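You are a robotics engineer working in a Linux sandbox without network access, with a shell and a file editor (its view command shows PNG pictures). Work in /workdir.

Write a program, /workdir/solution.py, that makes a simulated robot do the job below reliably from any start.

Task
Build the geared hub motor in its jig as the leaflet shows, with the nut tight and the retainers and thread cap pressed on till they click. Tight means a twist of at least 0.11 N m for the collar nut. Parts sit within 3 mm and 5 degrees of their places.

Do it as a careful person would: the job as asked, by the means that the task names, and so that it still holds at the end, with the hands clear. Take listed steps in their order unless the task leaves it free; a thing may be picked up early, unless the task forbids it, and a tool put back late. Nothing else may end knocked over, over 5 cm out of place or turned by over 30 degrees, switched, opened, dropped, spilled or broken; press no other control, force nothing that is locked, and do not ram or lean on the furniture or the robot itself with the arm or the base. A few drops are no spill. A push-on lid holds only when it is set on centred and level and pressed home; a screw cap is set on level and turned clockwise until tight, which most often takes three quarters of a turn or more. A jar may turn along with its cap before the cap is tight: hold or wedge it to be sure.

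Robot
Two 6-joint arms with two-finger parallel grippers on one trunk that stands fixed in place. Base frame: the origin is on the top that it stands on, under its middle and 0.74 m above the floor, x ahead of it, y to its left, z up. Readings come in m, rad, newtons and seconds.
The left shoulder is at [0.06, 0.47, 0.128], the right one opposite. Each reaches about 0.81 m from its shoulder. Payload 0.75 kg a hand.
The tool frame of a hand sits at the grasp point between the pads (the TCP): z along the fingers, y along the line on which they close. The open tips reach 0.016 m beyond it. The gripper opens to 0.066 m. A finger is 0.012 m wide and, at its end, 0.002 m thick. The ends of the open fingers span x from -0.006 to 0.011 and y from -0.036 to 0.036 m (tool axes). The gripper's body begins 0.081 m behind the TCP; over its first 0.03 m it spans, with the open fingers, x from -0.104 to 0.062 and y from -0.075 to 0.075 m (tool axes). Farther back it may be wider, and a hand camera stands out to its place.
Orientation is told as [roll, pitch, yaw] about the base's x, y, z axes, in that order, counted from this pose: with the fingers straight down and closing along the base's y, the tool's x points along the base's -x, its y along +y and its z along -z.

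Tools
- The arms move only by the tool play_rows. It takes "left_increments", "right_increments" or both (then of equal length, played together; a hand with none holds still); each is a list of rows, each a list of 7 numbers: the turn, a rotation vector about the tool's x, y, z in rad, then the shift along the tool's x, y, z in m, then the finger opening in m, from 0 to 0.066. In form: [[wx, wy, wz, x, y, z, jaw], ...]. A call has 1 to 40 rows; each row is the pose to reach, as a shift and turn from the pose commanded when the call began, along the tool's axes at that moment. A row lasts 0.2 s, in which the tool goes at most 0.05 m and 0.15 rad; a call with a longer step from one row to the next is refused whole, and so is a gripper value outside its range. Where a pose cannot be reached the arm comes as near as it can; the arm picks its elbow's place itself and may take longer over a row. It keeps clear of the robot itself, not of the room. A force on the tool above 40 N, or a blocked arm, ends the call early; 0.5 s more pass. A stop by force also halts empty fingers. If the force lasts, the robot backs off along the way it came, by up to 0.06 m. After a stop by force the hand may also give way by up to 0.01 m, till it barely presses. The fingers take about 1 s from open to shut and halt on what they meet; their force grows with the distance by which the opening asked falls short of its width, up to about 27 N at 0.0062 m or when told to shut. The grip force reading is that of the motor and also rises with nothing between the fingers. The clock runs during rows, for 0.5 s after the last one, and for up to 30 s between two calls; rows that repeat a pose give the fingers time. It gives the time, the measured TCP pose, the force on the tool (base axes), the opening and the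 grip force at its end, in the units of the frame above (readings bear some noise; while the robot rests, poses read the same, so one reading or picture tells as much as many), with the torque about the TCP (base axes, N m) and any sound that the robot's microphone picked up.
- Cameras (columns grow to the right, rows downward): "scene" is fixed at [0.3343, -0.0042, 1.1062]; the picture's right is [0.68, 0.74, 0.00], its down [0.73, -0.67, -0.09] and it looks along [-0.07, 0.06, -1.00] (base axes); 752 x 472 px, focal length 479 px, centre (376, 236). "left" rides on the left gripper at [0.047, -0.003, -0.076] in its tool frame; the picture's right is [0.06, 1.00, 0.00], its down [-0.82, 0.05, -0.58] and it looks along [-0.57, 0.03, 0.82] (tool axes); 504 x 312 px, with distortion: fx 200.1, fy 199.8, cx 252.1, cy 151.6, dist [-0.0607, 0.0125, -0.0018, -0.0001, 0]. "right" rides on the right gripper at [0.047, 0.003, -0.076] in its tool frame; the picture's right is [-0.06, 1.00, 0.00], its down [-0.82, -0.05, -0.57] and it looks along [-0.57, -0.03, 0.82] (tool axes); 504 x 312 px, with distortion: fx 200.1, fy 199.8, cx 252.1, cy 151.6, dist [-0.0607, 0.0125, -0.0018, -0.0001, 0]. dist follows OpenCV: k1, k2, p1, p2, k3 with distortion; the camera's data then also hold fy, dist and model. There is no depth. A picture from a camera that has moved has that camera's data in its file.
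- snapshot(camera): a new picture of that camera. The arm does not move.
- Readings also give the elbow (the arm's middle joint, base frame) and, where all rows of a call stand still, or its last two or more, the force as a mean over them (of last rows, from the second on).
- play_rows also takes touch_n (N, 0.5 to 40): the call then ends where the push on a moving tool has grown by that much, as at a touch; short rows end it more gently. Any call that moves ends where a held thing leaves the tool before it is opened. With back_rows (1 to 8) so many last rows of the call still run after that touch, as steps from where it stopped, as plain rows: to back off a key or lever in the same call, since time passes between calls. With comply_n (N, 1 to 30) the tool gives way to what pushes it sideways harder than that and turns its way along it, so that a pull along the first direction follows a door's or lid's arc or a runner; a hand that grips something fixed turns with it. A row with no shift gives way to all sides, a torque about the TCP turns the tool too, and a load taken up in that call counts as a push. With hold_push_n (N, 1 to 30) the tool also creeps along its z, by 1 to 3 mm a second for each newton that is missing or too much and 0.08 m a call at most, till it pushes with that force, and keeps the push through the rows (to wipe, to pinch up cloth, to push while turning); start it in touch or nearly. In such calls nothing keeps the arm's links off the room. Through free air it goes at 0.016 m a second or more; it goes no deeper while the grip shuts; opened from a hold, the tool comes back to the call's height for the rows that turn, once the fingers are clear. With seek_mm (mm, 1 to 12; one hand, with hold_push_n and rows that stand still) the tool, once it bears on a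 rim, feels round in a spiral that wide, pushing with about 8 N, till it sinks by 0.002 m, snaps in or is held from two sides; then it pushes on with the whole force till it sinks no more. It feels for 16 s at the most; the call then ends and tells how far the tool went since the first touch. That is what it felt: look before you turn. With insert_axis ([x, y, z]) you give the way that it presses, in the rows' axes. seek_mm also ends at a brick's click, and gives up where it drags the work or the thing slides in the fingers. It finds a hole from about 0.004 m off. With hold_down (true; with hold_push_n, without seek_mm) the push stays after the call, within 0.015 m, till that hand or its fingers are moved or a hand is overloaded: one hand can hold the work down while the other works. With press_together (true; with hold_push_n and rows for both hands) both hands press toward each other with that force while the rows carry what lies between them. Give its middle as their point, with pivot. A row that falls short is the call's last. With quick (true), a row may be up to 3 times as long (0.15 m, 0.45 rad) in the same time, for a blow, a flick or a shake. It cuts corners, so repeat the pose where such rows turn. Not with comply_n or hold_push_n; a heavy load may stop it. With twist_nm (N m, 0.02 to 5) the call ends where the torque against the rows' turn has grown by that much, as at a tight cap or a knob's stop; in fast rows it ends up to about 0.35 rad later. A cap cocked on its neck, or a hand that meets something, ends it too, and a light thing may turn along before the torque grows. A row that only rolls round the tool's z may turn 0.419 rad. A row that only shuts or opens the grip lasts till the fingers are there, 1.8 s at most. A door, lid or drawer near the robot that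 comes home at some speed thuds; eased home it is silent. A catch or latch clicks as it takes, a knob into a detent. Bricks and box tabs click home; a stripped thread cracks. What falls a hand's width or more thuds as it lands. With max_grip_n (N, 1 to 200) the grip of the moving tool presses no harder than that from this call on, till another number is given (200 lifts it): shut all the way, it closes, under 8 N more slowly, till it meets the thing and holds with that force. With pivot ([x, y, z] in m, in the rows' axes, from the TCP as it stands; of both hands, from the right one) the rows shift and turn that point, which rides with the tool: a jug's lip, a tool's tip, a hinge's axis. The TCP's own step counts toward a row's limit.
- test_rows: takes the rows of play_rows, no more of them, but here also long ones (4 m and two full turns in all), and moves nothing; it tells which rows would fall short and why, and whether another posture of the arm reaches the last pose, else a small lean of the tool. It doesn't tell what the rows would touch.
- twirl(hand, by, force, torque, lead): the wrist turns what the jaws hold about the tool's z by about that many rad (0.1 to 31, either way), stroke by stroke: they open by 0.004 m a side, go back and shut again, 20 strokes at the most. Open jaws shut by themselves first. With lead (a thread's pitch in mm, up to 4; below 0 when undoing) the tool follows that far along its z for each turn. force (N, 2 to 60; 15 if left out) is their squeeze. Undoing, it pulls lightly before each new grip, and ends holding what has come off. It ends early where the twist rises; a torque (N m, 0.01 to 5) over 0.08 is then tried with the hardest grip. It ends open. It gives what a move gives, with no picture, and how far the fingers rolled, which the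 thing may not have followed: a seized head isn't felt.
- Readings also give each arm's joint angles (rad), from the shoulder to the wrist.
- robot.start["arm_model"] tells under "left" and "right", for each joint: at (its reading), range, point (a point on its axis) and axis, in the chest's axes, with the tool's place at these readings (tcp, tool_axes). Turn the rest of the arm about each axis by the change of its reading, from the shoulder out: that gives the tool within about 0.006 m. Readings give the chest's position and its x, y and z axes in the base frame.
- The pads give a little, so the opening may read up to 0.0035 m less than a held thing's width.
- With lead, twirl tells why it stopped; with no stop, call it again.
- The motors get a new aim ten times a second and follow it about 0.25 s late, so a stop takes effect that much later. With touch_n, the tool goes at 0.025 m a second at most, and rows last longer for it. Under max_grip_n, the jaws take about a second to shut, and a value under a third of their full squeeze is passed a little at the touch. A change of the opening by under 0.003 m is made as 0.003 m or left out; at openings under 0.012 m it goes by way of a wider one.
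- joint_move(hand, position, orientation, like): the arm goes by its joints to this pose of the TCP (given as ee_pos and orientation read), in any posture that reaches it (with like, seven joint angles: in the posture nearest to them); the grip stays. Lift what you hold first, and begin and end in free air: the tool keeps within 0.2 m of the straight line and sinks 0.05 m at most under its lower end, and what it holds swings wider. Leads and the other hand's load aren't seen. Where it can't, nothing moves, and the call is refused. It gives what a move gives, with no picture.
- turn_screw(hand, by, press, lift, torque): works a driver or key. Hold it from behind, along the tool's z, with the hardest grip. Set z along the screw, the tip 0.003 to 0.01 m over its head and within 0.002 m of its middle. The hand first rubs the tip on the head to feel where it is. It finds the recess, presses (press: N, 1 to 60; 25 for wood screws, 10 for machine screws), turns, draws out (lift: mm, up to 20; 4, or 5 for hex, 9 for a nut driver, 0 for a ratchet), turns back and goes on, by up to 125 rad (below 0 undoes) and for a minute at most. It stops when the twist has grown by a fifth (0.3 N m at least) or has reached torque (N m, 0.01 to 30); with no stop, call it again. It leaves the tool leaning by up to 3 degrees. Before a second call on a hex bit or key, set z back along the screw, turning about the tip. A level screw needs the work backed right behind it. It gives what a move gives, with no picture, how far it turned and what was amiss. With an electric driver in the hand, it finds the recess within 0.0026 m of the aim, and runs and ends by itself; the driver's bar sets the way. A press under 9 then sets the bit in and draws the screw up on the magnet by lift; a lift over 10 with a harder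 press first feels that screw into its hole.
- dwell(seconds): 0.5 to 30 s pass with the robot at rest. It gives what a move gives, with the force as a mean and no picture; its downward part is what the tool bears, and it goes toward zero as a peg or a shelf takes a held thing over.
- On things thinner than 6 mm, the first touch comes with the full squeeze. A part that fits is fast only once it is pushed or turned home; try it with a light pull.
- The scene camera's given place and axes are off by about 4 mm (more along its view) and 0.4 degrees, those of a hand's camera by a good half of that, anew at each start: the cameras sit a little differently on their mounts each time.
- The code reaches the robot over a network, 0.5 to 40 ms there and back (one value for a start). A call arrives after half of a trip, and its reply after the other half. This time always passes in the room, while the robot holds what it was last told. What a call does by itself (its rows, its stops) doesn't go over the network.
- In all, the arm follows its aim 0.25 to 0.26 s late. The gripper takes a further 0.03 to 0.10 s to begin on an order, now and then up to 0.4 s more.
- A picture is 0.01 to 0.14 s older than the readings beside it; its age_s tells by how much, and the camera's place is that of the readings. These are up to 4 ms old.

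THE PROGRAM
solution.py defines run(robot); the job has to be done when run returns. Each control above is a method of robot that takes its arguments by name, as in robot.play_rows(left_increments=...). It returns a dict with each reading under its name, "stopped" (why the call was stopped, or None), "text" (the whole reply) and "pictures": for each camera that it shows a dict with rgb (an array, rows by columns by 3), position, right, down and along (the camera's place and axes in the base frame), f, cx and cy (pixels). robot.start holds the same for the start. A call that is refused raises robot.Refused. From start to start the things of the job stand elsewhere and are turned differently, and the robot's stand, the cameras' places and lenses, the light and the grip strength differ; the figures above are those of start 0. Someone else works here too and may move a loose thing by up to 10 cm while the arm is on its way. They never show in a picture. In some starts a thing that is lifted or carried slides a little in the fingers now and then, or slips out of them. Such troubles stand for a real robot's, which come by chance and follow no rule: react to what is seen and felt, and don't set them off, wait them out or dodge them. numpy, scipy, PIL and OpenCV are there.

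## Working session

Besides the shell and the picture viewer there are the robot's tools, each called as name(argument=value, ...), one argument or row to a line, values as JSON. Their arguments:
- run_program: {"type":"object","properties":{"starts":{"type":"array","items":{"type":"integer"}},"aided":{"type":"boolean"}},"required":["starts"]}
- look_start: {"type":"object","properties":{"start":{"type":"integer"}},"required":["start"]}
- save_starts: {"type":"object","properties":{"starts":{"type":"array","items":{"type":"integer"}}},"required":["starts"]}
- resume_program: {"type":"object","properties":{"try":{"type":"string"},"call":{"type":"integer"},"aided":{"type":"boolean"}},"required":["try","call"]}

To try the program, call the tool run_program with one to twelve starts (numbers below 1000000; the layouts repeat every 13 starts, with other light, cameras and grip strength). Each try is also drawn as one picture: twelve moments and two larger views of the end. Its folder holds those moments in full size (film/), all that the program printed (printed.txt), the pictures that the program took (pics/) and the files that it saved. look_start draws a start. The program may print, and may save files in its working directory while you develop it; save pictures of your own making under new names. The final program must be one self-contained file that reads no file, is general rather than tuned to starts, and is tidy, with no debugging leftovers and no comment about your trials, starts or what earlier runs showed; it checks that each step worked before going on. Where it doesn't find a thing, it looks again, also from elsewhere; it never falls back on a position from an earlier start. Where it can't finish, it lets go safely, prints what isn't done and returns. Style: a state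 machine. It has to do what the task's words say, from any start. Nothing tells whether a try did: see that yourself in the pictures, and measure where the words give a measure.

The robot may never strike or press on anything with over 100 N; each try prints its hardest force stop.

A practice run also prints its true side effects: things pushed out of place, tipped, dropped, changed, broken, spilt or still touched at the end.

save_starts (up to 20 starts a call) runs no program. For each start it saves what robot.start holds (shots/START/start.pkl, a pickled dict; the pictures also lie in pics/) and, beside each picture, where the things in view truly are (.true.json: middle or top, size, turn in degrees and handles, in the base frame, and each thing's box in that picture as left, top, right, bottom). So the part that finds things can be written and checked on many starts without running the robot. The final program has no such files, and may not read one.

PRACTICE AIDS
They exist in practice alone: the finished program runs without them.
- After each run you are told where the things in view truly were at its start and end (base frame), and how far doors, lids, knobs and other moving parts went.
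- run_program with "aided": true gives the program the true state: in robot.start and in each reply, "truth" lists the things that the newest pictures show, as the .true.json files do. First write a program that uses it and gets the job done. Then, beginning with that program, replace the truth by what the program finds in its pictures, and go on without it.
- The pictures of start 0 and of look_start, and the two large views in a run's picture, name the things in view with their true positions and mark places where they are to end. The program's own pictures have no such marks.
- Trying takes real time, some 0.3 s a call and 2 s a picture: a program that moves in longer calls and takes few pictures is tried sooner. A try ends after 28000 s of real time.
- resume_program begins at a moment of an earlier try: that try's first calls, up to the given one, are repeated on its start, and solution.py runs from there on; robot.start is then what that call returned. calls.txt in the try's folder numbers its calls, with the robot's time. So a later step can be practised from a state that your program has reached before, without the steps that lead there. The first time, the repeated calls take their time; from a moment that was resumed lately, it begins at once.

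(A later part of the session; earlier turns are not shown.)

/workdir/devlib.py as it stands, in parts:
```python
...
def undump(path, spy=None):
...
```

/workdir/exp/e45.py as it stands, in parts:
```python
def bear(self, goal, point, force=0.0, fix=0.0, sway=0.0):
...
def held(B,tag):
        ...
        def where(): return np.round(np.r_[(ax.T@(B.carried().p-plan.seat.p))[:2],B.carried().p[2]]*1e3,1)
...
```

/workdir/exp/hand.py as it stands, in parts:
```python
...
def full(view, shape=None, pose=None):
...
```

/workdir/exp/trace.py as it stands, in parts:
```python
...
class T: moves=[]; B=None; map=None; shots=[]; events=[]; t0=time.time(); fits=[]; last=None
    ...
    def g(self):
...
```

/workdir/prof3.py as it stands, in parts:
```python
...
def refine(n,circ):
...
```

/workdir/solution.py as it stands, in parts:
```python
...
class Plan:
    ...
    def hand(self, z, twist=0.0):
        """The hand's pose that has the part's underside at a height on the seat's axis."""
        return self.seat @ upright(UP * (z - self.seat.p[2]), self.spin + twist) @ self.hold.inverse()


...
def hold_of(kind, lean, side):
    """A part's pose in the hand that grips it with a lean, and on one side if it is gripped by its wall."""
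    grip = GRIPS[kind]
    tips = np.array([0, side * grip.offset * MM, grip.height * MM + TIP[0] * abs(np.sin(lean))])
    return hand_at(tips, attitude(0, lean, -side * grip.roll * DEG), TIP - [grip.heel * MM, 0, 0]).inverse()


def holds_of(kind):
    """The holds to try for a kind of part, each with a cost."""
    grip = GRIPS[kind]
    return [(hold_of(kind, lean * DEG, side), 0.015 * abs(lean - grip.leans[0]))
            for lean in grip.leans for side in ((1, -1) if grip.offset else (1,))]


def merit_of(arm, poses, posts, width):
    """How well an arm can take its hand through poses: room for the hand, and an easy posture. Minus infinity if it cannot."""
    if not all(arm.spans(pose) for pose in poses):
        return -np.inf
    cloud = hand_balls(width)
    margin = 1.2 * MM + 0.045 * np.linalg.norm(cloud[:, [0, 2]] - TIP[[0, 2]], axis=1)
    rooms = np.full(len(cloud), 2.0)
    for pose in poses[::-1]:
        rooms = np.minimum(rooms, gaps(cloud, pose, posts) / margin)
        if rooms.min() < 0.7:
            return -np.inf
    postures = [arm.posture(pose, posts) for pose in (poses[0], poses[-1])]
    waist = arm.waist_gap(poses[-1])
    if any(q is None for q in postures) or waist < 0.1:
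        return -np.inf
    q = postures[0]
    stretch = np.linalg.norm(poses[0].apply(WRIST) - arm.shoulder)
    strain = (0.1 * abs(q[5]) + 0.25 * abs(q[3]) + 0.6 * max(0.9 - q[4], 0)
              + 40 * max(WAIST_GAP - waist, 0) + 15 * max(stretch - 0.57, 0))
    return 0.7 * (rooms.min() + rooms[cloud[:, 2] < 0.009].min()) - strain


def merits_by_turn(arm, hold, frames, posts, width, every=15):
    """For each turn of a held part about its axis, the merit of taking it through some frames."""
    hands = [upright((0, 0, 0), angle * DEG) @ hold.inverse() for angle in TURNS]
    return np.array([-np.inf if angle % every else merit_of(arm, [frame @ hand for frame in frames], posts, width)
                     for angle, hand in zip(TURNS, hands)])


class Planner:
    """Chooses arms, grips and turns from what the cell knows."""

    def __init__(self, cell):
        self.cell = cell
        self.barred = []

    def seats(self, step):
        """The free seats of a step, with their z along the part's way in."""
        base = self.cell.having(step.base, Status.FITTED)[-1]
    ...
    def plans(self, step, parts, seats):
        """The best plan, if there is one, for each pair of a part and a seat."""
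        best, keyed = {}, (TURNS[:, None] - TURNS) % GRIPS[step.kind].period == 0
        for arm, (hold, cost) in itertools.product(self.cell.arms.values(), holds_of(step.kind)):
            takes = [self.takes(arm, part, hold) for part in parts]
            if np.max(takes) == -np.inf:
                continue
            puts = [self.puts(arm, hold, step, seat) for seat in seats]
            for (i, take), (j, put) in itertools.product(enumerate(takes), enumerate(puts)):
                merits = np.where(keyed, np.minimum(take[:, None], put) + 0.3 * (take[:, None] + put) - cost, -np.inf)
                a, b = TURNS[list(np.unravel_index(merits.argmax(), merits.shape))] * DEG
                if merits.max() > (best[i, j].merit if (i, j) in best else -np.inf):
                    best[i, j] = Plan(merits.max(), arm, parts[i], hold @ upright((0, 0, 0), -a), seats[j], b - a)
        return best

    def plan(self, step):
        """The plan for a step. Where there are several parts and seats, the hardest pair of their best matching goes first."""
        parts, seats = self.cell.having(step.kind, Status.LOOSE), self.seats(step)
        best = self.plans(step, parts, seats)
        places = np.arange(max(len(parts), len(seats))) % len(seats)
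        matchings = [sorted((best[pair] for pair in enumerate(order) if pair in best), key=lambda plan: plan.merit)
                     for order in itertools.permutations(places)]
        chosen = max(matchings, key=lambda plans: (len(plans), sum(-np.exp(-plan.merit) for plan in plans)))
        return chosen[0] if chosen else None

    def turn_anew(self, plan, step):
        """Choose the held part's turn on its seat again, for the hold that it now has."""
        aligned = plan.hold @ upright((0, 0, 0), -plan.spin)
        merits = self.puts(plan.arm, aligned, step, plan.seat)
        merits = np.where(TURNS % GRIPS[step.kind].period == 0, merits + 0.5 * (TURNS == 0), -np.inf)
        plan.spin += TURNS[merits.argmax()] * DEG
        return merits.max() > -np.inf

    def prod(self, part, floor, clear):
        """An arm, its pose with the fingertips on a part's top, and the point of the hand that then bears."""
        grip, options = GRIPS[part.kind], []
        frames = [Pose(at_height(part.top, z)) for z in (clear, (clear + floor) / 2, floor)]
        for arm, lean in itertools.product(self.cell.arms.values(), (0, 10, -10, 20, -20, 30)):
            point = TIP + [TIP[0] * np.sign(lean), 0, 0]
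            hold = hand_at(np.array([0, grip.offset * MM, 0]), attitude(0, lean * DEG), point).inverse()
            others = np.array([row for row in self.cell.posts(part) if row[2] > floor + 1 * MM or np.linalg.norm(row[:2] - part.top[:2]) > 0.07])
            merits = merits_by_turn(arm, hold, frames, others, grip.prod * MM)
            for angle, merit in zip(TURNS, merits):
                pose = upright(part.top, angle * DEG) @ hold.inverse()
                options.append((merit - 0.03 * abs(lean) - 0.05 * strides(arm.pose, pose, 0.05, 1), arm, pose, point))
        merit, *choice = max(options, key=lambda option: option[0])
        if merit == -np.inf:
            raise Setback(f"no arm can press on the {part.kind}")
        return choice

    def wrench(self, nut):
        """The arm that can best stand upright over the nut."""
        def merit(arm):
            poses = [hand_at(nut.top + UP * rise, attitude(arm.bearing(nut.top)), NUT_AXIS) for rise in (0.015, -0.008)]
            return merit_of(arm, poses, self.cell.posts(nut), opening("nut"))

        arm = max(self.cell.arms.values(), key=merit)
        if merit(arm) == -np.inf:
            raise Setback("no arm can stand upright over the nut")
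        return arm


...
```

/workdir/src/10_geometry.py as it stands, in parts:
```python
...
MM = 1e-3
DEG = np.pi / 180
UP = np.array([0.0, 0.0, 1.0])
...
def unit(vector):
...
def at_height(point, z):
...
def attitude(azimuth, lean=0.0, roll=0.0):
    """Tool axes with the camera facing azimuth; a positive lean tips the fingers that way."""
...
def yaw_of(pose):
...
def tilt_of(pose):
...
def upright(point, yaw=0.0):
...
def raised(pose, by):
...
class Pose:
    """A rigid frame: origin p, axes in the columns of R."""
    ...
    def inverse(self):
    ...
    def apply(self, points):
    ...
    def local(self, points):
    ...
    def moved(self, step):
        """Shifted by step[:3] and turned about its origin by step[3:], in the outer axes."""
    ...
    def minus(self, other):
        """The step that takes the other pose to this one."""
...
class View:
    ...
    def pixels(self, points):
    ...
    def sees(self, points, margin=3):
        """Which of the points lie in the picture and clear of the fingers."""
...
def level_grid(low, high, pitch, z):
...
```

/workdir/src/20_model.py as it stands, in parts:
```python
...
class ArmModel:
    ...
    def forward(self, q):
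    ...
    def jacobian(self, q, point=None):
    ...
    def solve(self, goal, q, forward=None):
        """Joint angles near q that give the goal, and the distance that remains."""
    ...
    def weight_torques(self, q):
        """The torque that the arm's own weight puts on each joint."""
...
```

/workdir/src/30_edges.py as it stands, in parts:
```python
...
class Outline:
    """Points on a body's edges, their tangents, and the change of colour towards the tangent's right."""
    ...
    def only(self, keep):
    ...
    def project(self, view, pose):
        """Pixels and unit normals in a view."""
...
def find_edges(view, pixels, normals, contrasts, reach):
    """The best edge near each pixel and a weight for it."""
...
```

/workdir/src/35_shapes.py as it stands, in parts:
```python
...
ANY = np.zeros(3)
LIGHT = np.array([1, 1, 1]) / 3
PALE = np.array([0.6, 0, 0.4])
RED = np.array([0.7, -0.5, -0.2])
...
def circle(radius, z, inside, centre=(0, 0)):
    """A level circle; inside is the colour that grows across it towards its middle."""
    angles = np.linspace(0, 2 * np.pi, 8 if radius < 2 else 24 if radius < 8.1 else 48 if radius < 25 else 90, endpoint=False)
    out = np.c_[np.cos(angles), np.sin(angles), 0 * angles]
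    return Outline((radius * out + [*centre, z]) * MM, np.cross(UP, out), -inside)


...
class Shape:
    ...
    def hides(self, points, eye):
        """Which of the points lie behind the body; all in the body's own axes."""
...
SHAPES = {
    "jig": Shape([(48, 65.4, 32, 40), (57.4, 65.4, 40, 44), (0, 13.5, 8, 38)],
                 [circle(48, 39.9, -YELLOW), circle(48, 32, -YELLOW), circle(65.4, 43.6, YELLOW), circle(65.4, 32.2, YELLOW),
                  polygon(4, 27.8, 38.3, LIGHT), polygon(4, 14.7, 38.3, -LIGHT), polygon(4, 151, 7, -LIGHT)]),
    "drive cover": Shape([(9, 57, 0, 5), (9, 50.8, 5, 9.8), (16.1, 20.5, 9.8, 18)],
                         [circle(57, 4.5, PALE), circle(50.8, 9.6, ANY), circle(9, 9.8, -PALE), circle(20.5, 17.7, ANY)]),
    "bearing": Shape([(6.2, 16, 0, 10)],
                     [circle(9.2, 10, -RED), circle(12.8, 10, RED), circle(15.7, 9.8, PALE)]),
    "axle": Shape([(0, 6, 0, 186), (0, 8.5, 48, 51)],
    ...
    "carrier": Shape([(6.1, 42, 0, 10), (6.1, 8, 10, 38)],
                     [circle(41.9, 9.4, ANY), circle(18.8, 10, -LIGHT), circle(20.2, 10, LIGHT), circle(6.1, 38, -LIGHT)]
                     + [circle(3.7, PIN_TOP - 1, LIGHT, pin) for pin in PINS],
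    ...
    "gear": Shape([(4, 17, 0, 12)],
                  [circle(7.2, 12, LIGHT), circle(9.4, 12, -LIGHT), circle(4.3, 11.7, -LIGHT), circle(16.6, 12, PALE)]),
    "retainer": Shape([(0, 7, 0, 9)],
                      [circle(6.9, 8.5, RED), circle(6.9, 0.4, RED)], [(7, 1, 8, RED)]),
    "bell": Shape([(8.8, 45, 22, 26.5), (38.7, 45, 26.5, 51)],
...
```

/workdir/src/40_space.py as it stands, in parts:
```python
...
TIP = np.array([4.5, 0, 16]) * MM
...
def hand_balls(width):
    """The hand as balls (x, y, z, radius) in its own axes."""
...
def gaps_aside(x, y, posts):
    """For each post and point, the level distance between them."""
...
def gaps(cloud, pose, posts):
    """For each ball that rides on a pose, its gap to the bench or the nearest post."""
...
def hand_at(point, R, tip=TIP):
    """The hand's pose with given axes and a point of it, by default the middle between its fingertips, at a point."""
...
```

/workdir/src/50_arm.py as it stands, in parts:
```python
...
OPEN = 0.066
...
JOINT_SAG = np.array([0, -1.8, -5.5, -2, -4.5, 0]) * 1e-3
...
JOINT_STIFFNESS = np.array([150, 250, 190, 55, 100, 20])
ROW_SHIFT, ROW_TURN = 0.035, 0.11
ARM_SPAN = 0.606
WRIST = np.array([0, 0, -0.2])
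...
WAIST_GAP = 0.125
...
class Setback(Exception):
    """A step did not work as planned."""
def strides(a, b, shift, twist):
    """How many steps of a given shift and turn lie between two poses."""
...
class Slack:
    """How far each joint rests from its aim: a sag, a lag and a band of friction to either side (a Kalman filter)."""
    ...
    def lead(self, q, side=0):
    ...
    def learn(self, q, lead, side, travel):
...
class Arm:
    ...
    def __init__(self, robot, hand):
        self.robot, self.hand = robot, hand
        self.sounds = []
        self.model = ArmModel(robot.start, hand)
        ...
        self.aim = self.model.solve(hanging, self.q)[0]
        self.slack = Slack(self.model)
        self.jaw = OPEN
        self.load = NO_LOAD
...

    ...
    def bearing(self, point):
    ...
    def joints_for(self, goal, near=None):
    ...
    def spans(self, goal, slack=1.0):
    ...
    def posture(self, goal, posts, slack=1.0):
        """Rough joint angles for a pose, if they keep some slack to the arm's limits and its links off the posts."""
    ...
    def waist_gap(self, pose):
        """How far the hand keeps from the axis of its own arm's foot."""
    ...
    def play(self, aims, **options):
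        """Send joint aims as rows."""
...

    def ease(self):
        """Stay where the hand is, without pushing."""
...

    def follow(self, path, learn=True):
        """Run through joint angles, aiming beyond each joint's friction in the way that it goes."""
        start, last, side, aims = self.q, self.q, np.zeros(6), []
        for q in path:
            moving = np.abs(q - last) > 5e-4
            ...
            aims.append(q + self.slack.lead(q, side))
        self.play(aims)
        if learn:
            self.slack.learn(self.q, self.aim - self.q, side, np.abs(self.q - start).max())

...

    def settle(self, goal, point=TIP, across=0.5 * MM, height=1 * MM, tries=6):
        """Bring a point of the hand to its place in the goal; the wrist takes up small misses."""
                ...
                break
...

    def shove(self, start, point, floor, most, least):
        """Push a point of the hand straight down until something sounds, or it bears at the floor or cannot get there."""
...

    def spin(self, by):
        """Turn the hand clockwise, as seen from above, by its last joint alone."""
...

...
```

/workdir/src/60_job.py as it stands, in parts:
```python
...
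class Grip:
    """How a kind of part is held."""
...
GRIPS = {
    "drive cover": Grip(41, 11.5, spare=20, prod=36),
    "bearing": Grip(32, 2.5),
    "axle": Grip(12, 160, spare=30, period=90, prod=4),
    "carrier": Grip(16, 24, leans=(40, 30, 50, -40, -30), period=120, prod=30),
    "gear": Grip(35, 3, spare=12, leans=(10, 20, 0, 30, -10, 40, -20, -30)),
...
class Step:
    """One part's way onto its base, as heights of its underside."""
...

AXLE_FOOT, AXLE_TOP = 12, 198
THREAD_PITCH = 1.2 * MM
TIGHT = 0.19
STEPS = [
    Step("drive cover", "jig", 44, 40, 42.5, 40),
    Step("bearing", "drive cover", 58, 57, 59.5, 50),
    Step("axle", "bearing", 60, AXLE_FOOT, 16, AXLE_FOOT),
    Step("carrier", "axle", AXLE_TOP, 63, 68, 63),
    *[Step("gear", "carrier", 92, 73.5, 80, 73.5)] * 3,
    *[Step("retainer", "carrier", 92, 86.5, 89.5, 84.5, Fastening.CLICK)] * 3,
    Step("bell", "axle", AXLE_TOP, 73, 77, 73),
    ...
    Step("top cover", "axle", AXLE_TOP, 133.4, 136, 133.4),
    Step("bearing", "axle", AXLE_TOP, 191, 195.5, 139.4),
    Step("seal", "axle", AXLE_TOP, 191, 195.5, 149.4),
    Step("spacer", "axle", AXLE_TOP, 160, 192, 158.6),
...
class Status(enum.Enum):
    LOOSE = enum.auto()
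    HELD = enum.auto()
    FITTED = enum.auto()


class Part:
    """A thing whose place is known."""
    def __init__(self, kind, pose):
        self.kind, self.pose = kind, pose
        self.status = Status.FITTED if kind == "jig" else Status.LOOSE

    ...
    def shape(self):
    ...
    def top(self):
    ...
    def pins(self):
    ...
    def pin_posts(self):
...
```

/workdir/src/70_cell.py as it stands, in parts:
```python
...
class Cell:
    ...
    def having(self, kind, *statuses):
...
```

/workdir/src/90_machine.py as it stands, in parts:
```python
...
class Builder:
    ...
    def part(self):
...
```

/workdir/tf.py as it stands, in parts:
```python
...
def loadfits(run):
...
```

```bash
cd /workdir
cat > t32.py <<'EOF'
from dev import *
run=sys.argv[1]; M=undump('runs/%s/moves.pkl'%run); B,n,mp=undump(sys.argv[2] if len(sys.argv)>2 else sorted(glob.glob('runs/%s/ck*.pkl'%run))[-1])
rows=[]
for m in M:
    mod=B.cell.arms[m['hand']].model; J=mod.jacobian(m['q']); tau=-J.T@np.r_[m['F'],m['T']]
    rows.append((m['aims'][-1]-m['q']-JOINT_SAG*mod.weight_torques(m['q']),tau,m['q']-m['q0'],m))
L=np.array([r[0] for r in rows]); Tq=np.array([r[1] for r in rows]); D=np.array([r[2] for r in rows])
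for j in range(6):
    A=np.c_[Tq[:,j],np.ones(len(L))]; c=np.linalg.lstsq(A,L[:,j],rcond=None)[0]; res=L[:,j]-A@c
    free=np.array([r[3]['state']!='INSERT' for r in rows]); up=free&(D[:,j]>.01); dn=free&(D[:,j]<-.01)
    print(j,'K %.0f lag %.1f res %.2f mrad'%(1/c[0],c[1]*1e3,res.std()*1e3),'| tau up %.2f+-%.2f down %.2f+-%.2f'%(Tq[up,j].mean(),Tq[up,j].std(),Tq[dn,j].mean(),Tq[dn,j].std()),'| lead up %.1f+-%.1f down %.1f+-%.1f'%(L[up,j].mean()*1e3,L[up,j].std()*1e3,L[dn,j].mean()*1e3,L[dn,j].std()*1e3),'slack',rows[-1][3]['slack'][j]*1e3)
EOF
python t32.py 045_start0 runs/044_start0/ck08.pkl; grep -E "^[A-Z]+ [0-9]" runs/044_start0/log.txt | awk '{print $1,$2,$(NF-4),$(NF-2),$NF}' | sed -n '1,3p;40,62p' | tr '\n' ';'
```

```text
0 K 576 lag -1.8 res 2.26 mrad | tau up 0.08+-0.20 down -0.10+-0.28 | lead up -2.1+-1.6 down -3.6+-2.4 slack [-3.18  1.84]
1 K 143 lag -10.2 res 7.25 mrad | tau up 0.68+-0.71 down -0.73+-0.67 | lead up 0.8+-2.6 down -22.1+-10.7 slack [-14.04  14.53]
2 K 198 lag 7.7 res 4.47 mrad | tau up 0.66+-0.33 down -0.73+-0.48 | lead up 13.5+-3.8 down 0.6+-4.9 slack [9.34 6.31]
3 K 166 lag 4.3 res 4.07 mrad | tau up 0.01+-0.09 down 0.02+-0.08 | lead up 5.1+-4.1 down 2.8+-4.7 slack [0.97 2.04]
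4 K 241 lag 9.6 res 4.35 mrad | tau up 0.14+-0.31 down -0.10+-0.40 | lead up 11.7+-4.1 down 7.5+-4.8 slack [7.8  2.92]
5 K 66 lag -4.8 res 5.27 mrad | tau up -0.01+-0.02 down 0.02+-0.02 | lead up -4.0+-5.3 down -5.0+-5.9 slack [-0.86  2.7 ]
SURVEY 0 cover 0 0;CHOOSE 0 66 0 225;REACH 0 66 0 226;ALIGN 4 221 421 527;INSERT 4 224 423 531;RELEASE 4 229 428 543;CHECK 4 232 432 554;CHOOSE 5 236 0 565;REACH 5 236 0 565;GRASP 5 240 0 574;CARRY 5 247 463 581;ALIGN 5 251 478 599;INSERT 5 257 482 605;RELEASE 5 262 486 616;CHECK 5 265 489 621;CHOOSE 6 269 0 628;REACH 6 269 0 628;GRASP 6 273 0 637;CARRY 6 283 518 646;ALIGN 6 287 533 664;INSERT 6 291 536 669;RELEASE 6 296 541 681;CHECK 6 299 544 687;CHOOSE 7 303 0 694;REACH 7 303 0 695;GRASP 7 307 0 706;
```

```bash
cd /workdir && cat >> t32.py <<'EOF'
dL=np.diff(L,axis=0); dT=np.diff(Tq,axis=0); small=np.abs(D[1:]).max(1)<.03
print('K from differences',[(round(1/np.polyfit(dT[small,j],dL[small,j],1)[0]),round(np.polyfit(dL[small,j],dT[small,j],1)[0]),round(np.corrcoef(dT[small,j],dL[small,j])[0,1],2)) for j in range(6)])
for r in rows[int(sys.argv[3]):int(sys.argv[4])]:
    m=r[3]; print(m['n'],m['by'][:13].ljust(13),'dq',np.round(r[2][:5]*1e3).astype(int),'lead',np.round(r[0][:5]*1e3,1),'tau',np.round(r[1][:5],2),'F',m['F'])
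EOF
python t32.py 045_start0 runs/044_start0/ck08.pkl 60 90 | tail -31 | sed 's/  */ /g'
```

```text
K from differences [(1204, 23, np.float64(0.14)), (178, 61, np.float64(0.59)), (225, 66, np.float64(0.54)), (630, 2, np.float64(0.05)), (236, 19, np.float64(0.28)), (183, 0, np.float64(0.04))]
450 follow/line dq [ 2 -26 -42 2 64] lead [ -0.3 -22.3 -0.5 7.3 10.5] tau [-0.2 -1.04 -0.35 -0.04 0.22] F [ 0. -1.7 -2.6]
453 follow/line dq [ 0 17 21 -4 -31] lead [ 0.5 -4.3 16.9 2.8 6. ] tau [0.24 0.46 0.44 0.09 0.03] F [ 0.6 -0.2 1.3]
454 follow/settle dq [ 0 1 -1 0 14] lead [ 1. -16.5 5.8 8.1 7. ] tau [-0.19 -0.42 0.18 0. 0.23] F [ 0. -1.8 -0.9]
455 follow/settle dq [ 0 -7 2 1 -13] lead [ 1.5 -26.7 18.1 1.3 0.8] tau [-0.46 -0.51 0.78 -0.16 0.61] F [-0.4 -4.2 -1. ]
456 bear/EXPERIME dq [ 0 0 10 -1 -11] lead [-0.1 -0.1 12.1 3.9 10.8] tau [0.23 0.4 0.42 0.13 0.12] F [ 0.7 -0.2 0.9]
457 bear/EXPERIME dq [ 0 2 4 -2 -3] lead [-0.2 1.8 13. 4.1 5.9] tau [ 0.05 0.5 0.36 -0.02 -0.02] F [0. 0.1 1.4]
458 bear/EXPERIME dq [ 0 7 3 -3 -12] lead [-0.3 -2. 13.2 6.3 11.9] tau [-0.06 0.41 0.49 0.07 0.18] F [ 0. -0.5 0.9]
459 bear/EXPERIME dq [ -2 4 7 3 -10] lead [ 1.6 -2.4 12.2 2.6 13. ] tau [-0.32 2.21 1.84 0.04 0.37] F [-0.7 -0.3 5.3]
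461 follow/line dq [ 4 -23 -39 1 58] lead [ -2.7 -23.7 -0.3 10.8 10.1] tau [ 0.31 -1.08 -0.51 0.1 0.13] F [ 0.9 -1.1 -2.8]
464 follow/line dq [ -2 18 18 0 -37] lead [-6.7 1.4 9.3 8.3 14.2] tau [-0.07 0.71 0.66 -0.02 0.09] F [-0.2 -0.4 1.9]
465 follow/settle dq [-4 1 -1 -2 7] lead [ -3.4 -14.9 5.5 3.3 7.5] tau [-0.35 0. -0.34 -0.2 -0.21] F [-1.1 1. 0.1]
466 follow/settle dq [ 2 0 1 -4 -6] lead [ 1.2 -13.1 3.3 4.7 8. ] tau [ 0.08 -0.09 -0.36 -0.02 -0.19] F [ 0. 1. -0.2]
467 bear/EXPERIME dq [ 1 6 -1 4 -2] lead [-4.3 0.1 12.2 10.7 12.1] tau [0.01 1.37 1.24 0. 0.23] F [ 0. -0.5 3.4]
468 bear/EXPERIME dq [ 0 0 3 -4 -7] lead [-5.1 2.4 14. 14.6 12.7] tau [0.18 2.82 2.53 0.23 0.5 ] F [ 0.6 -0.9 6.9]
469 bear/EXPERIME dq [-1 0 0 4 -1] lead [-4.5 3.1 14. 12.2 14. ] tau [0.22 3.22 2.25 0.29 0.33] F [0.3 1.3 7.4]
470 bear/EXPERIME dq [0 0 0 0 0] lead [-4.8 3.5 13.4 12.8 16. ] tau [-0.23 3.06 2.26 0.14 0.33] F [-0.6 0.6 7.3]
471 bear/EXPERIME dq [0 0 0 0 0] lead [-4.9 3.5 12.9 13.3 18.3] tau [-0.38 2.69 2.51 0.09 0.7 ] F [-0.6 -1.2 6.1]
472 bear/EXPERIME dq [0 0 0 0 0] lead [-5.1 3.5 12.3 13.9 20.5] tau [-0.07 2.27 1.99 0.15 0.49] F [ 0. -0.5 5.2]
473 bear/EXPERIME dq [ 0 0 -1 1 2] lead [-4.9 3.2 12.5 13.1 20.7] tau [-0.03 2.76 2.43 0.18 0.64] F [ 0.1 -0.6 6.2]
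474 bear/EXPERIME dq [ 0 0 0 -1 0] lead [-5.3 3.4 12.2 14.2 21.6] tau [-0.32 3.06 2.67 0.13 0.67] F [-0.6 -0.7 7. ]
476 follow/line dq [ 7 -24 -22 2 43] lead [ -4.9 -24.1 -1.1 11.9 12.2] tau [ 0.28 -0.88 -0.58 0.06 0.01] F [ 0.8 -0.3 -2.3]
478 follow/travel dq [-433 376 -381 176 -41] lead [-5.5 1.6 -1.3 8.8 14.4] tau [-0.67 -0.34 -1.46 -0.13 -0.84] F [-3.6 3.4 -0.4]
479 follow/line dq [ -2 74 55 8 -116] lead [-3.6 -3.5 23.2 5.4 -2.2] tau [0.12 1.14 0.79 0.02 0.16] F [ 0.4 -0.2 2.2]
480 follow/line dq [ 1 12 24 -1 -45] lead [ 1. 3. 16.6 2.1 3.6] tau [ 0.19 1.71 1.11 -0. 0.22] F [0.4 0. 3.3]
481 grip/EXPERIME dq [ 1 3 0 -4 -3] lead [-0.2 0.4 16.2 6.1 6.7] tau [ 0.03 1.27 0.83 -0.02 0.14] F [ 0.2 -0.2 2.5]
482 follow/line dq [ 0 -46 -29 2 70] lead [ -1.8 -29.4 -0.2 -2. 16.8] tau [-0.29 -1.23 -0.59 -0.06 0.03] F [-0.1 -0.8 -2.6]
483 follow/travel dq [ -4 -47 34 6 32] lead [ -3.4 -30.6 19. 2.2 13.2] tau [-0.22 -0.7 1.07 -0.03 0.95] F [ 2.6 -4.9 -2.2]
486 follow/line dq [ 5 79 -36 -4 -45] lead [-1.3 -1.8 4.1 1.2 6.7] tau [-0.12 -0.55 -1.49 -0.03 -0.85] F [-2.4 3.4 -0.2]
487 follow/settle dq [-1 2 -3 -1 8] lead [ -5.5 -17.7 14.5 0.8 9.1] tau [-0.59 -0.13 0.1 -0.18 0.19] F [-0.7 -1. -0.6]
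488 follow/line dq [ -1 19 13 -1 -30] lead [-5. -3.5 23.6 8.8 -2. ] tau [-0.19 1.47 1.07 -0.04 0.23] F [ 0.1 -0.8 2.8]
```

```bash
cd /workdir && cat > refine.py <<'EOF'
# python refine.py kind,kind run run ... : bundle-adjust the centred circles of a shape
import sys; args=sys.argv[1:]; sys.argv=['x','']
from tf import *
data=[loadfits(r) for r in args[1:]]
SEATS={(s.kind,i):s.seat for i,s in enumerate(STEPS)}
for kind in args[0].split(','):
    kind=kind.replace('_',' '); sh=SHAPES[kind]; G=[]
    for F,V in data:
        for f in F:
            if f['kind']!=kind or f['support']<.3: continue
            if f['state'] in('REACH','GRASP','SEARCH'): G.append([[V[n] for n in f['views']],f['pose'],.02,f['state']])
            elif f['state']=='CHECK' and tilt_of(f['pose'])<2.5*DEG and STEPS[f['step']].kind==kind: G.append([[V[n] for n in f['views']],f['pose'],1.,'CHECK'])
    G=G[:60]; E=sh.edges; key=np.round(np.c_[np.hypot(*E.points[:,:2].T),E.points[:,2]]*1e3,2); u,inv,cnt=np.unique(key,axis=0,return_inverse=True,return_counts=True); inv=inv.ravel()
    circ=[i for i in range(len(u)) if cnt[i]>=24]; n=2*len(circ); x=np.zeros(n+3*len(G)); sig=np.r_[[1.]*n,np.ravel([[1,1,g[2]] for g in G])]
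    for reach in (3,2.5,2,1.5,1.5):
        A=[];b=[];w=[];tag=[]
        for gi,(views,pose,_,st) in enumerate(G):
            P=pose.moved(x[n+3*gi:n+3*gi+3]*MM)
            for v in views:
                for ci,c in enumerate(circ):
                    o=E.only(inv==c); out=unit(o.points*[1,1,0]); o=o.only(v.sees(P.apply(o.points))&~sh.hides(o.points,P.local(v.pose.p)))
                    if not len(o.points): continue
                    out=unit(o.points*[1,1,0]); o=Outline(o.points+(out*x[2*ci]+UP*x[2*ci+1])*MM,o.tangents,o.contrasts); px,nm=o.project(v,P); fd,wt=find_edges(v,px,nm,o.contrasts,reach)
                    J=np.zeros((len(px),len(x))); W=P.apply(o.points); d=lambda e:((v.pixels(W+e*MM*.01)-px)*nm).sum(1)*100
                    J[:,2*ci]=d(out@P.R.T); J[:,2*ci+1]=d(P.R[:,2])
                    for k in range(3): J[:,n+3*gi+k]=d(np.eye(3)[k])
                    near=(out@P.R.T)@unit((v.pose.p-P.p)*[1,1,0])>0
                    A.append(J); b.append(((fd-px)*nm).sum(1)); w.append(wt); tag+= [(ci,int(k)) for k in near]
        A=np.vstack(A); b=np.concatenate(b); w=np.concatenate(w); s=np.zeros(len(x)); tag=np.array(tag)
        for sc in np.geomspace(reach,.3*reach,4):
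            t=w/(1+((b-A@s)/sc)**2)**2/.5; s=np.linalg.solve(A.T@(A*t[:,None])+np.diag(sig**-2),A.T@(t*b)-x/sig**2)
        x+=s; res=b-A@s
    print(kind,len(G),'groups; CHECK z',np.round([g[1].p[2]*1e3+x[n+3*i+2] for i,g in enumerate(G) if g[3]=='CHECK'],1)[:14])
    for ci,c in enumerate(circ):
        txt=''
        for k,name in enumerate(('far','near')):
            m=(tag[:,0]==ci)&(tag[:,1]==k)
            if m.any(): txt+=' %s n%d w%.2f in%.2f med%.2f'%(name,m.sum(),w[m].mean(),np.mean(w[m]*(abs(res[m])<.6)),np.median(res[m&(w>.3)]) if (m&(w>.3)).any() else 0)
        print('  ',u[c],'->',np.round(u[c]+x[2*ci:2*ci+2],1),txt)
EOF
OMP_NUM_THREADS=1 python refine.py retainer,gear,bearing,drive_cover,carrier 044_start0 044_start4 044_start9 045_start0
```

```text
retainer 24 groups; CHECK z [86.2 84.4 84.7 86.7]
   [6.9 0.4] -> [6.6 0.7]  far n14 w0.99 in0.85 med0.26 near n291 w0.99 in0.93 med-0.03
   [6.9 8.5] -> [7.1 8.3]  far n285 w1.00 in0.96 med-0.01 near n276 w0.71 in0.62 med0.06
gear 9 groups; CHECK z [73.  73.2 73. ]
   [ 4.3 11.7] -> [ 5.1 12.1]  far n144 w0.59 in0.53 med0.02 near n144 w0.95 in0.92 med-0.01
   [ 7.2 12. ] -> [ 7.1 12. ]  far n144 w0.93 in0.88 med0.02 near n144 w0.95 in0.93 med-0.00
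   [ 9.4 12. ] -> [ 9.4 12.1]  far n288 w0.91 in0.78 med-0.00 near n288 w0.94 in0.93 med0.00
   [16.6 12. ] -> [17.4 12.2]  far n275 w0.87 in0.59 med0.09 near n263 w0.78 in0.61 med0.07
bearing 9 groups; CHECK z [55.8 49.9 52.9]
   [ 9.2 10. ] -> [9.3 9.8]  far n288 w1.00 in0.95 med-0.00 near n288 w0.98 in0.94 med-0.00
   [12.8 10. ] -> [12.9  9.7]  far n284 w1.00 in0.95 med0.00 near n283 w0.98 in0.94 med0.02
   [15.7  9.8] -> [15.3  9.7]  far n267 w0.94 in0.86 med-0.02 near n260 w0.83 in0.69 med0.04
drive cover 9 groups; CHECK z [40.1 40.4 40.1]
   [9.  9.8] -> [9.1 9.8]  far n288 w1.00 in0.96 med-0.02 near n288 w1.00 in0.94 med-0.01
   [20.5 17.7] -> [20.6 17.8]  far n273 w0.31 in0.20 med0.06 near n267 w0.93 in0.84 med0.04
   [50.8  9.6] -> [49.1 12.6]  far n435 w0.55 in0.36 med0.10 near n402 w0.81 in0.32 med-0.24
   [57.   4.5] -> [56.8  4.8]  far n424 w1.00 in0.99 med0.02 near n328 w1.00 in0.95 med-0.01
carrier 3 groups; CHECK z [63.3]
   [ 6.1 38. ] -> [ 6.1 37.8]  far n48 w0.70 in0.58 med-0.07 near n48 w1.00 in0.73 med-0.00
   [18.8 10. ] -> [18.9 10.1]  far n64 w1.00 in0.98 med-0.02 near n96 w0.91 in0.89 med-0.00
   [20.2 10. ] -> [20.6 10.2]  far n66 w0.96 in0.96 med0.03 near n96 w0.90 in0.88 med0.02
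   [41.9  9.4] -> [42.   9.1]  far n99 w0.86 in0.58 med0.09 near n163 w0.97 in0.92 med0.01
```

```bash
cd /workdir && cp -r src src_044 && python - <<'EOF'
def sub(p,a,b,n=1):
    s=open(p).read(); assert s.count(a)>=1,(p,a); open(p,'w').write(s.replace(a,b) if n==0 else s.replace(a,b,n))
P='src/35_shapes.py'
sub(P,"[circle(57, 4.5, PALE), circle(50.8, 9.6, ANY), circle(9, 9.8, -PALE), circle(20.5, 17.7, ANY)]","[circle(56.8, 4.8, PALE), circle(9.1, 9.8, -PALE), circle(20.6, 17.8, ANY)]")
sub(P,"[circle(9.2, 10, -RED), circle(12.8, 10, RED), circle(15.7, 9.8, PALE)]","[circle(9.3, 9.8, -RED), circle(12.9, 9.8, RED), circle(15.3, 9.8, PALE)]")
sub(P,"[circle(41.9, 9.4, ANY), circle(18.8, 10, -LIGHT), circle(20.2, 10, LIGHT), circle(6.1, 38, -LIGHT)]","[circle(42, 9.1, ANY), circle(18.9, 10, -LIGHT), circle(20.6, 10, LIGHT), circle(6.1, 37.8, -LIGHT)]")
sub(P,"[circle(7.2, 12, LIGHT), circle(9.4, 12, -LIGHT), circle(4.3, 11.7, -LIGHT), circle(16.6, 12, PALE)]","[circle(7.1, 12, LIGHT), circle(9.4, 12, -LIGHT), circle(5.1, 12, -LIGHT), circle(17.4, 12, PALE)]")
sub(P,"[circle(6.9, 8.5, RED), circle(6.9, 0.4, RED)]","[circle(7.1, 8.3, RED), circle(6.6, 0.7, RED)]")
sub(P,"8 if radius < 2 else 24 if radius < 8.1 else 48 if radius < 25 else 90","8 if radius < 2 else 24 if radius < 6.5 else 48 if radius < 25 else 90")

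P='src/50_arm.py'
s=open(P).read()
a=s.index("    def ease(self):"); b=s.index("    def follow(self, path")
s=s[:a]+s[b:]
a=s.index("    def shove(self"); b=s.index("    def spin(self")
s=s[:a]+'''    def bear(self, goal, point=TIP, force=0.0, fix=0.0):
        """Aim down at a pose, with a force on a point of the hand beyond what the joints' friction takes."""
        q = self.joints_for(goal)
        J = self.model.jacobian(q, self.model.forward(q).apply(point))
        self.side = np.sign(np.linalg.solve(J, [0, 0, -1, 0, 0, 0])) * HEAVY_JOINTS
        aim = q + self.slack.lead(q, self.side) + fix - J[2] * force / JOINT_STIFFNESS
        self.play([*np.linspace(self.aim, aim, 3 + int(strides(self.pose, goal, 4 * MM, 1)))[1:], aim])

    def ease(self):
        """Stay where the hand is, without pushing."""
        self.bear(raised(self.pose, 0.5 * MM))

    def feed(self, track, point, floor, stride, most, least=0.0):
        """Take a point of the hand down a track, which gives the hand's pose for each of its heights.

        The push grows only where the hand stalls: up to most on the way, and up to least on the floor. A sound ends it.
        """
        force, fix, stalls, heard = 0.0, np.zeros(6), 0, len(self.sounds)
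        for _ in range(60):
            pose = self.pose
            z, push = pose.apply(point)[2], max(self.force[2], force - 6, 0)
            down = z < floor + 0.8 * MM
            if len(self.sounds) > heard or (down and push >= least) or (stalls > 1 and push >= most):
                break
            miss = np.r_[track(z).apply(point) - pose.apply(point), track(z).minus(pose)[3:]]
            fix = 0.7 * fix + 0.4 * np.linalg.solve(self.model.jacobian(self.q, self.read.apply(point)), miss)
            step = min(GENTLE_STRIDE if stalls else stride, max(z - floor, 0) + 1 * MM)
            force += 3.5 * (down or stalls > 1)
            self.bear(track(z - step), point, force, fix)
            progress = z - self.pose.apply(point)[2]
            stalls = stalls + 1 if progress < max(step / 4, 0.5 * MM) else 0
            force = max(0, force - 700 * max(progress - step, 0))

'''+s[b:]
s=s.replace('''        start, last, side, aims = self.q, self.q, np.zeros(6), []
''','''        start, last, side, aims = self.q, self.q, 0.5 * np.sign(self.side) * HEAVY_JOINTS, []
''')
s=s.replace('''        self.play(aims)
        if learn:
            self.slack.learn(self.q, self.aim - self.q, side, np.abs(self.q - start).max())''','''        self.side = side
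        self.play(aims)
        if learn:
            self.slack.learn(self.q, self.aim - self.q, np.trunc(side), np.abs(self.q - start).max())''')
s=s.replace('''        self.slack = Slack(self.model)
''','''        self.slack, self.side = Slack(self.model), np.zeros(6)
''')
s=s.replace('''ROW_SHIFT, ROW_TURN = 0.035, 0.11
''','''HEAVY_JOINTS = np.array([0, 1, 1, 0, 0, 0])
ROW_SHIFT, ROW_TURN = 0.035, 0.11
GENTLE_STRIDE = 2.2 * MM
''')
s=s.replace("across=0.5 * MM, height=1 * MM, tries=6","across=0.6 * MM, height=2 * MM, tries=3")
open(P,'w').write(s)

P='src/60_job.py'
sub(P,'"bearing": Grip(32, 2.5),','"bearing": Grip(32, 4),')
sub(P,'Step("drive cover", "jig", 44, 40, 42.5, 40)','Step("drive cover", "jig", 44, 40, 42, 40)')
sub(P,'Step("bearing", "drive cover", 58, 57, 59.5, 50)','Step("bearing", "drive cover", 58, 54, 56.7, 50)')
sub(P,'Step("gear", "carrier", 92, 73.5, 80, 73.5)','Step("gear", "carrier", 92, 73, 80, 73)')
sub(P,'92, 86.5, 89.5, 84.5','92, 86.5, 88, 84.5')
sub(P,'AXLE_TOP, 191, 195.5, 139.4','AXLE_TOP, 191, 196.8, 139.4')
sub(P,'AXLE_TOP, 191, 195.5, 149.4','AXLE_TOP, 191, 196.8, 149.4')
sub(P,'''AXLE_FOOT, AXLE_TOP = 12, 198
''','''AXLE_FOOT, AXLE_TOP, PEG_TOP = 12, 198, 35
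''')
sub(P,'''    HELD = enum.auto()
    FITTED = enum.auto()
''','''    HELD = enum.auto()
    ASTRAY = enum.auto()
    FITTED = enum.auto()
''')
sub(P,'''        self.kind, self.pose = kind, pose
''','''        self.kind, self.pose, self.home = kind, pose, pose
''')
EOF
cat > src/80_plan.py <<'EOF'


# ---------------------------------------------------------------- choosing an arm and a grip

TURNS = np.arange(0, 360, 15)
HOVER = 12 * MM
NUT_AXIS = np.array([1.0, -0.4, 16]) * MM
SPOTS = level_grid((0.14, -0.38), (0.35, 0.39), 0.04, 0.0).reshape(-1, 3)


@dataclass
class Seat:
    """Where a step takes a part: a frame that rides on its base, with z along the way in."""
    step: Step
    base: Part
    place: Pose

    @property
    def pose(self):
        return self.base.pose @ self.place

    def at(self, z):
        """The frame on the seat's axis at a height."""
        return self.pose @ Pose(UP * (z - self.pose.p[2]))

    def miss(self, point):
        """How far a point lies from the seat's axis."""
        return np.linalg.norm(self.pose.local(point)[:2])


@dataclass
class Plan:
    """A way to take a part to a seat: the part's pose in the hand, and its turn on the seat."""
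    merit: float
    arm: Arm
    part: Part
    hold: Pose
    seat: Seat
    spin: float

    @property
    def grasp(self):
        return self.part.stand @ self.hold.inverse()

    def hand(self, z, twist=0.0):
        """The hand's pose that has the part's underside at a height on the seat's axis."""
        return self.seat.at(z) @ upright((0, 0, 0), self.spin + twist) @ self.hold.inverse()


def opening(kind):
    return min(OPEN, (GRIPS[kind].width + GRIPS[kind].spare) * MM)


def hold_of(kind, lean, side):
    """A part's pose in the hand that grips it with a lean, and on one side if it is gripped by its wall."""
    grip = GRIPS[kind]
    tips = np.array([0, side * grip.offset * MM, grip.height * MM + TIP[0] * abs(np.sin(lean))])
    return hand_at(tips, attitude(0, lean, -side * grip.roll * DEG), TIP - [grip.heel * MM, 0, 0]).inverse()


def holds_of(kind):
    """The holds to try for a kind of part, each with a cost."""
    grip = GRIPS[kind]
    return [(hold_of(kind, lean * DEG, side), 0.015 * abs(lean - grip.leans[0]))
            for lean in grip.leans for side in ((1, -1) if grip.offset else (1,))]


def merit_of(arm, poses, posts, width):
    """How well an arm can take its hand through poses: room for the hand, and an easy posture. Minus infinity if it cannot."""
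    if not all(arm.spans(pose) for pose in poses):
        return -np.inf
    cloud = hand_balls(width)
    margin = 1.2 * MM + 0.045 * np.linalg.norm(cloud[:, [0, 2]] - TIP[[0, 2]], axis=1)
    rooms = np.full(len(cloud), 2.0)
    for pose in poses[::-1]:
        rooms = np.minimum(rooms, gaps(cloud, pose, posts) / margin)
        if rooms.min() < 0.7:
            return -np.inf
    postures = [arm.posture(pose, posts) for pose in (poses[0], poses[-1])]
    waist = arm.waist_gap(poses[-1])
    if any(q is None for q in postures) or waist < 0.1:
        return -np.inf
    q = postures[0]
    stretch = np.linalg.norm(poses[0].apply(WRIST) - arm.shoulder)
    strain = (0.1 * abs(q[5]) + 0.25 * abs(q[3]) + 0.6 * max(0.9 - q[4], 0)
              + 40 * max(WAIST_GAP - waist, 0) + 15 * max(stretch - 0.57, 0))
    return 0.7 * (rooms.min() + rooms[cloud[:, 2] < 0.009].min()) - strain


class Planner:
    """Chooses arms, grips and turns from what the cell knows."""

    def __init__(self, cell):
        self.cell = cell
        self.barred = []

    def merits(self, arm, hold, frames, posts, width, every=15):
        """For each turn of a held part about its axis, the merit of taking it through some frames."""
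        merits = np.full(len(TURNS), -np.inf)
        for n in np.flatnonzero(TURNS % every == 0):
            poses = [frame @ upright((0, 0, 0), TURNS[n] * DEG) @ hold.inverse() for frame in frames]
            merits[n] = merit_of(arm, poses, posts, width) - sum(strides(poses[-1], pose, 0.03, 35 * DEG) < 1 for pose in self.barred)
        return merits

    def seats(self, step):
        """The free seats of a step."""
        base = self.cell.having(step.base, Status.FITTED)[-1]
        if step.base == "carrier":
            filled = [part.pose.p for part in self.cell.having(step.kind, Status.FITTED)]
            frames = [pin for pin in base.pins() if all(np.linalg.norm((pin.p - point)[:2]) > 0.02 for point in filled)]
        elif step.kind == "axle":
            frames = [upright(base.pose.p, yaw_of(self.cell.having("jig")[0].pose))]
        elif step.kind == "carrier":
            gears = np.mean([gear.pose.p for gear in self.cell.having("gear")], 0)
            arm = min(self.cell.arms.values(), key=lambda arm: np.linalg.norm(arm.shoulder - gears))
            frames = [base.pose @ upright((0, 0, 0), arm.bearing(base.pose.p) + np.pi - yaw_of(base.pose))]
        else:
            frames = [base.pose]
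        return [Seat(step, base, base.pose.inverse() @ frame @ Pose(UP * (step.seat * MM - frame.p[2]))) for frame in frames]

    def lift(self, part):
        """How far a part has to rise to be free."""
        on_axle = any(np.linalg.norm(axle.pose.local(part.pose.p)[:2]) < 0.01 for axle in self.cell.having("axle", Status.FITTED))
        return max(GRIPS[part.kind].lift * MM, on_axle * (AXLE_TOP * MM + HOVER - part.pose.p[2]))

    def takes(self, arm, hold, part):
        posts = np.array([*self.cell.posts(part), *part.pin_posts()])
        frames = [raised(part.stand, self.lift(part)), part.stand]
        return self.merits(arm, hold, frames, posts, opening(part.kind), GRIPS[part.kind].facets)

    def puts(self, arm, hold, seat):
        heights = np.linspace(seat.step.entry * MM + HOVER, seat.step.let_go * MM, 3)
        return self.merits(arm, hold, [seat.at(z) for z in heights], self.cell.posts(), opening(seat.step.kind))

    def plans(self, parts, seats):
        """The best plan, if there is one, for each pair of a part and a seat."""
        kind = parts[0].kind
        best, keyed = {}, (TURNS[:, None] - TURNS) % GRIPS[kind].period == 0
        for arm, (hold, cost) in itertools.product(self.cell.arms.values(), holds_of(kind)):
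            takes = [self.takes(arm, hold, part) for part in parts]
            if np.max(takes) == -np.inf:
                continue
            puts = [self.puts(arm, hold, seat) for seat in seats]
            for (i, take), (j, put) in itertools.product(enumerate(takes), enumerate(puts)):
                merits = np.where(keyed, np.minimum(take[:, None], put) + 0.3 * (take[:, None] + put) - cost, -np.inf)
                a, b = TURNS[list(np.unravel_index(merits.argmax(), merits.shape))] * DEG
                if merits.max() > (best[i, j].merit if (i, j) in best else -np.inf):
                    best[i, j] = Plan(merits.max(), arm, parts[i], hold @ upright((0, 0, 0), -a), seats[j], b - a)
        return best

    def direct(self, step):
        """The plan for a step. Where there are several parts and seats, the hardest pair of their best matching goes first."""
        parts, seats = self.cell.having(step.kind, Status.LOOSE), self.seats(step)
        best = self.plans(parts, seats)
        places = np.arange(max(len(parts), len(seats))) % len(seats)
        matchings = [sorted((best[pair] for pair in enumerate(order) if pair in best), key=lambda plan: plan.merit)
                     for order in itertools.permutations(places)]
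        chosen = max(matchings, key=lambda plans: (len(plans), sum(-np.exp(-plan.merit) for plan in plans)))
        return chosen[0] if chosen else None

    def detour(self, step, part, held=None):
        """A plan that sets a part down where it can be taken to its seat from: at its home, or on a free spot."""
        jig, posts = self.cell.having("jig")[0], self.cell.posts(part)
        room = gaps_aside(*SPOTS[:, :2].T, posts).min(0) - part.shape.radius
        spots = sorted(SPOTS[room > 0.02], key=lambda spot: np.linalg.norm(spot - part.pose.p) + np.linalg.norm(spot - jig.pose.p))
        for spot in [part.home, *(upright(spot, yaw_of(part.home)) for spot in spots if part.kind != "axle")]:
            z = spot.p[2] / MM
            seat = Seat(Step(part.kind, "bench", PEG_TOP if z > 1 else z, z, z + 3, z), jig, jig.pose.inverse() @ spot)
            if held:
                plan = Plan(0, held.arm, part, held.hold, seat, 0.0)
                plan = plan if self.turn_anew(plan) else None
            else:
                plan = self.plans([part], [seat]).get((0, 0))
            if plan and self.plans([Part(part.kind, spot)], self.seats(step)):
                return plan
        return None

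    def turn_anew(self, plan):
        """Choose the held part's turn on its seat again, for the hold that it now has."""
        merits = self.puts(plan.arm, plan.hold @ upright((0, 0, 0), -plan.spin), plan.seat)
        merits = np.where(TURNS % GRIPS[plan.part.kind].period == 0, merits + 0.5 * (TURNS == 0), -np.inf)
        plan.spin += TURNS[merits.argmax()] * DEG
        return merits.max() > -np.inf

    def prod(self, part, floor, clear):
        """An arm, the part's top as a frame, and that frame in the hand whose fingertips press on it."""
        grip, options = GRIPS[part.kind], []
        frames = [Pose(at_height(part.top, z)) for z in (clear, (clear + floor) / 2, floor)]
        posts = np.array([row for row in self.cell.posts(part) if row[2] > floor + 1 * MM or np.linalg.norm(row[:2] - part.top[:2]) > 0.07])
        for arm, lean in itertools.product(self.cell.arms.values(), (0, 10, -10, 20, -20, 30)):
            hold = hand_at(np.array([0, grip.offset * MM, 0]), attitude(0, lean * DEG), TIP + [TIP[0] * np.sign(lean), 0, 0]).inverse()
            for angle, merit in zip(TURNS, self.merits(arm, hold, frames, posts, grip.prod * MM)):
                turned = hold @ upright((0, 0, 0), -angle * DEG)
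                options.append((merit - 0.03 * abs(lean) - 0.05 * strides(arm.pose, frames[0] @ turned.inverse(), 0.05, 1), arm, turned))
        merit, arm, hold = max(options, key=lambda option: option[0])
        if merit == -np.inf:
            raise Setback(f"no arm can press on the {part.kind}")
        self.barred.append(frames[-1] @ hold.inverse())
        return arm, hold

    def wrench(self, nut):
        """The arm that can best stand upright over the nut."""
        def merit(arm):
            poses = [hand_at(nut.top + UP * rise, attitude(arm.bearing(nut.top)), NUT_AXIS) for rise in (0.015, -0.008)]
            return merit_of(arm, poses, self.cell.posts(nut), opening("nut"))

        arm = max(self.cell.arms.values(), key=merit)
        if merit(arm) == -np.inf:
            raise Setback("no arm can stand upright over the nut")
        return arm
EOF
```

```text
(no output)
```

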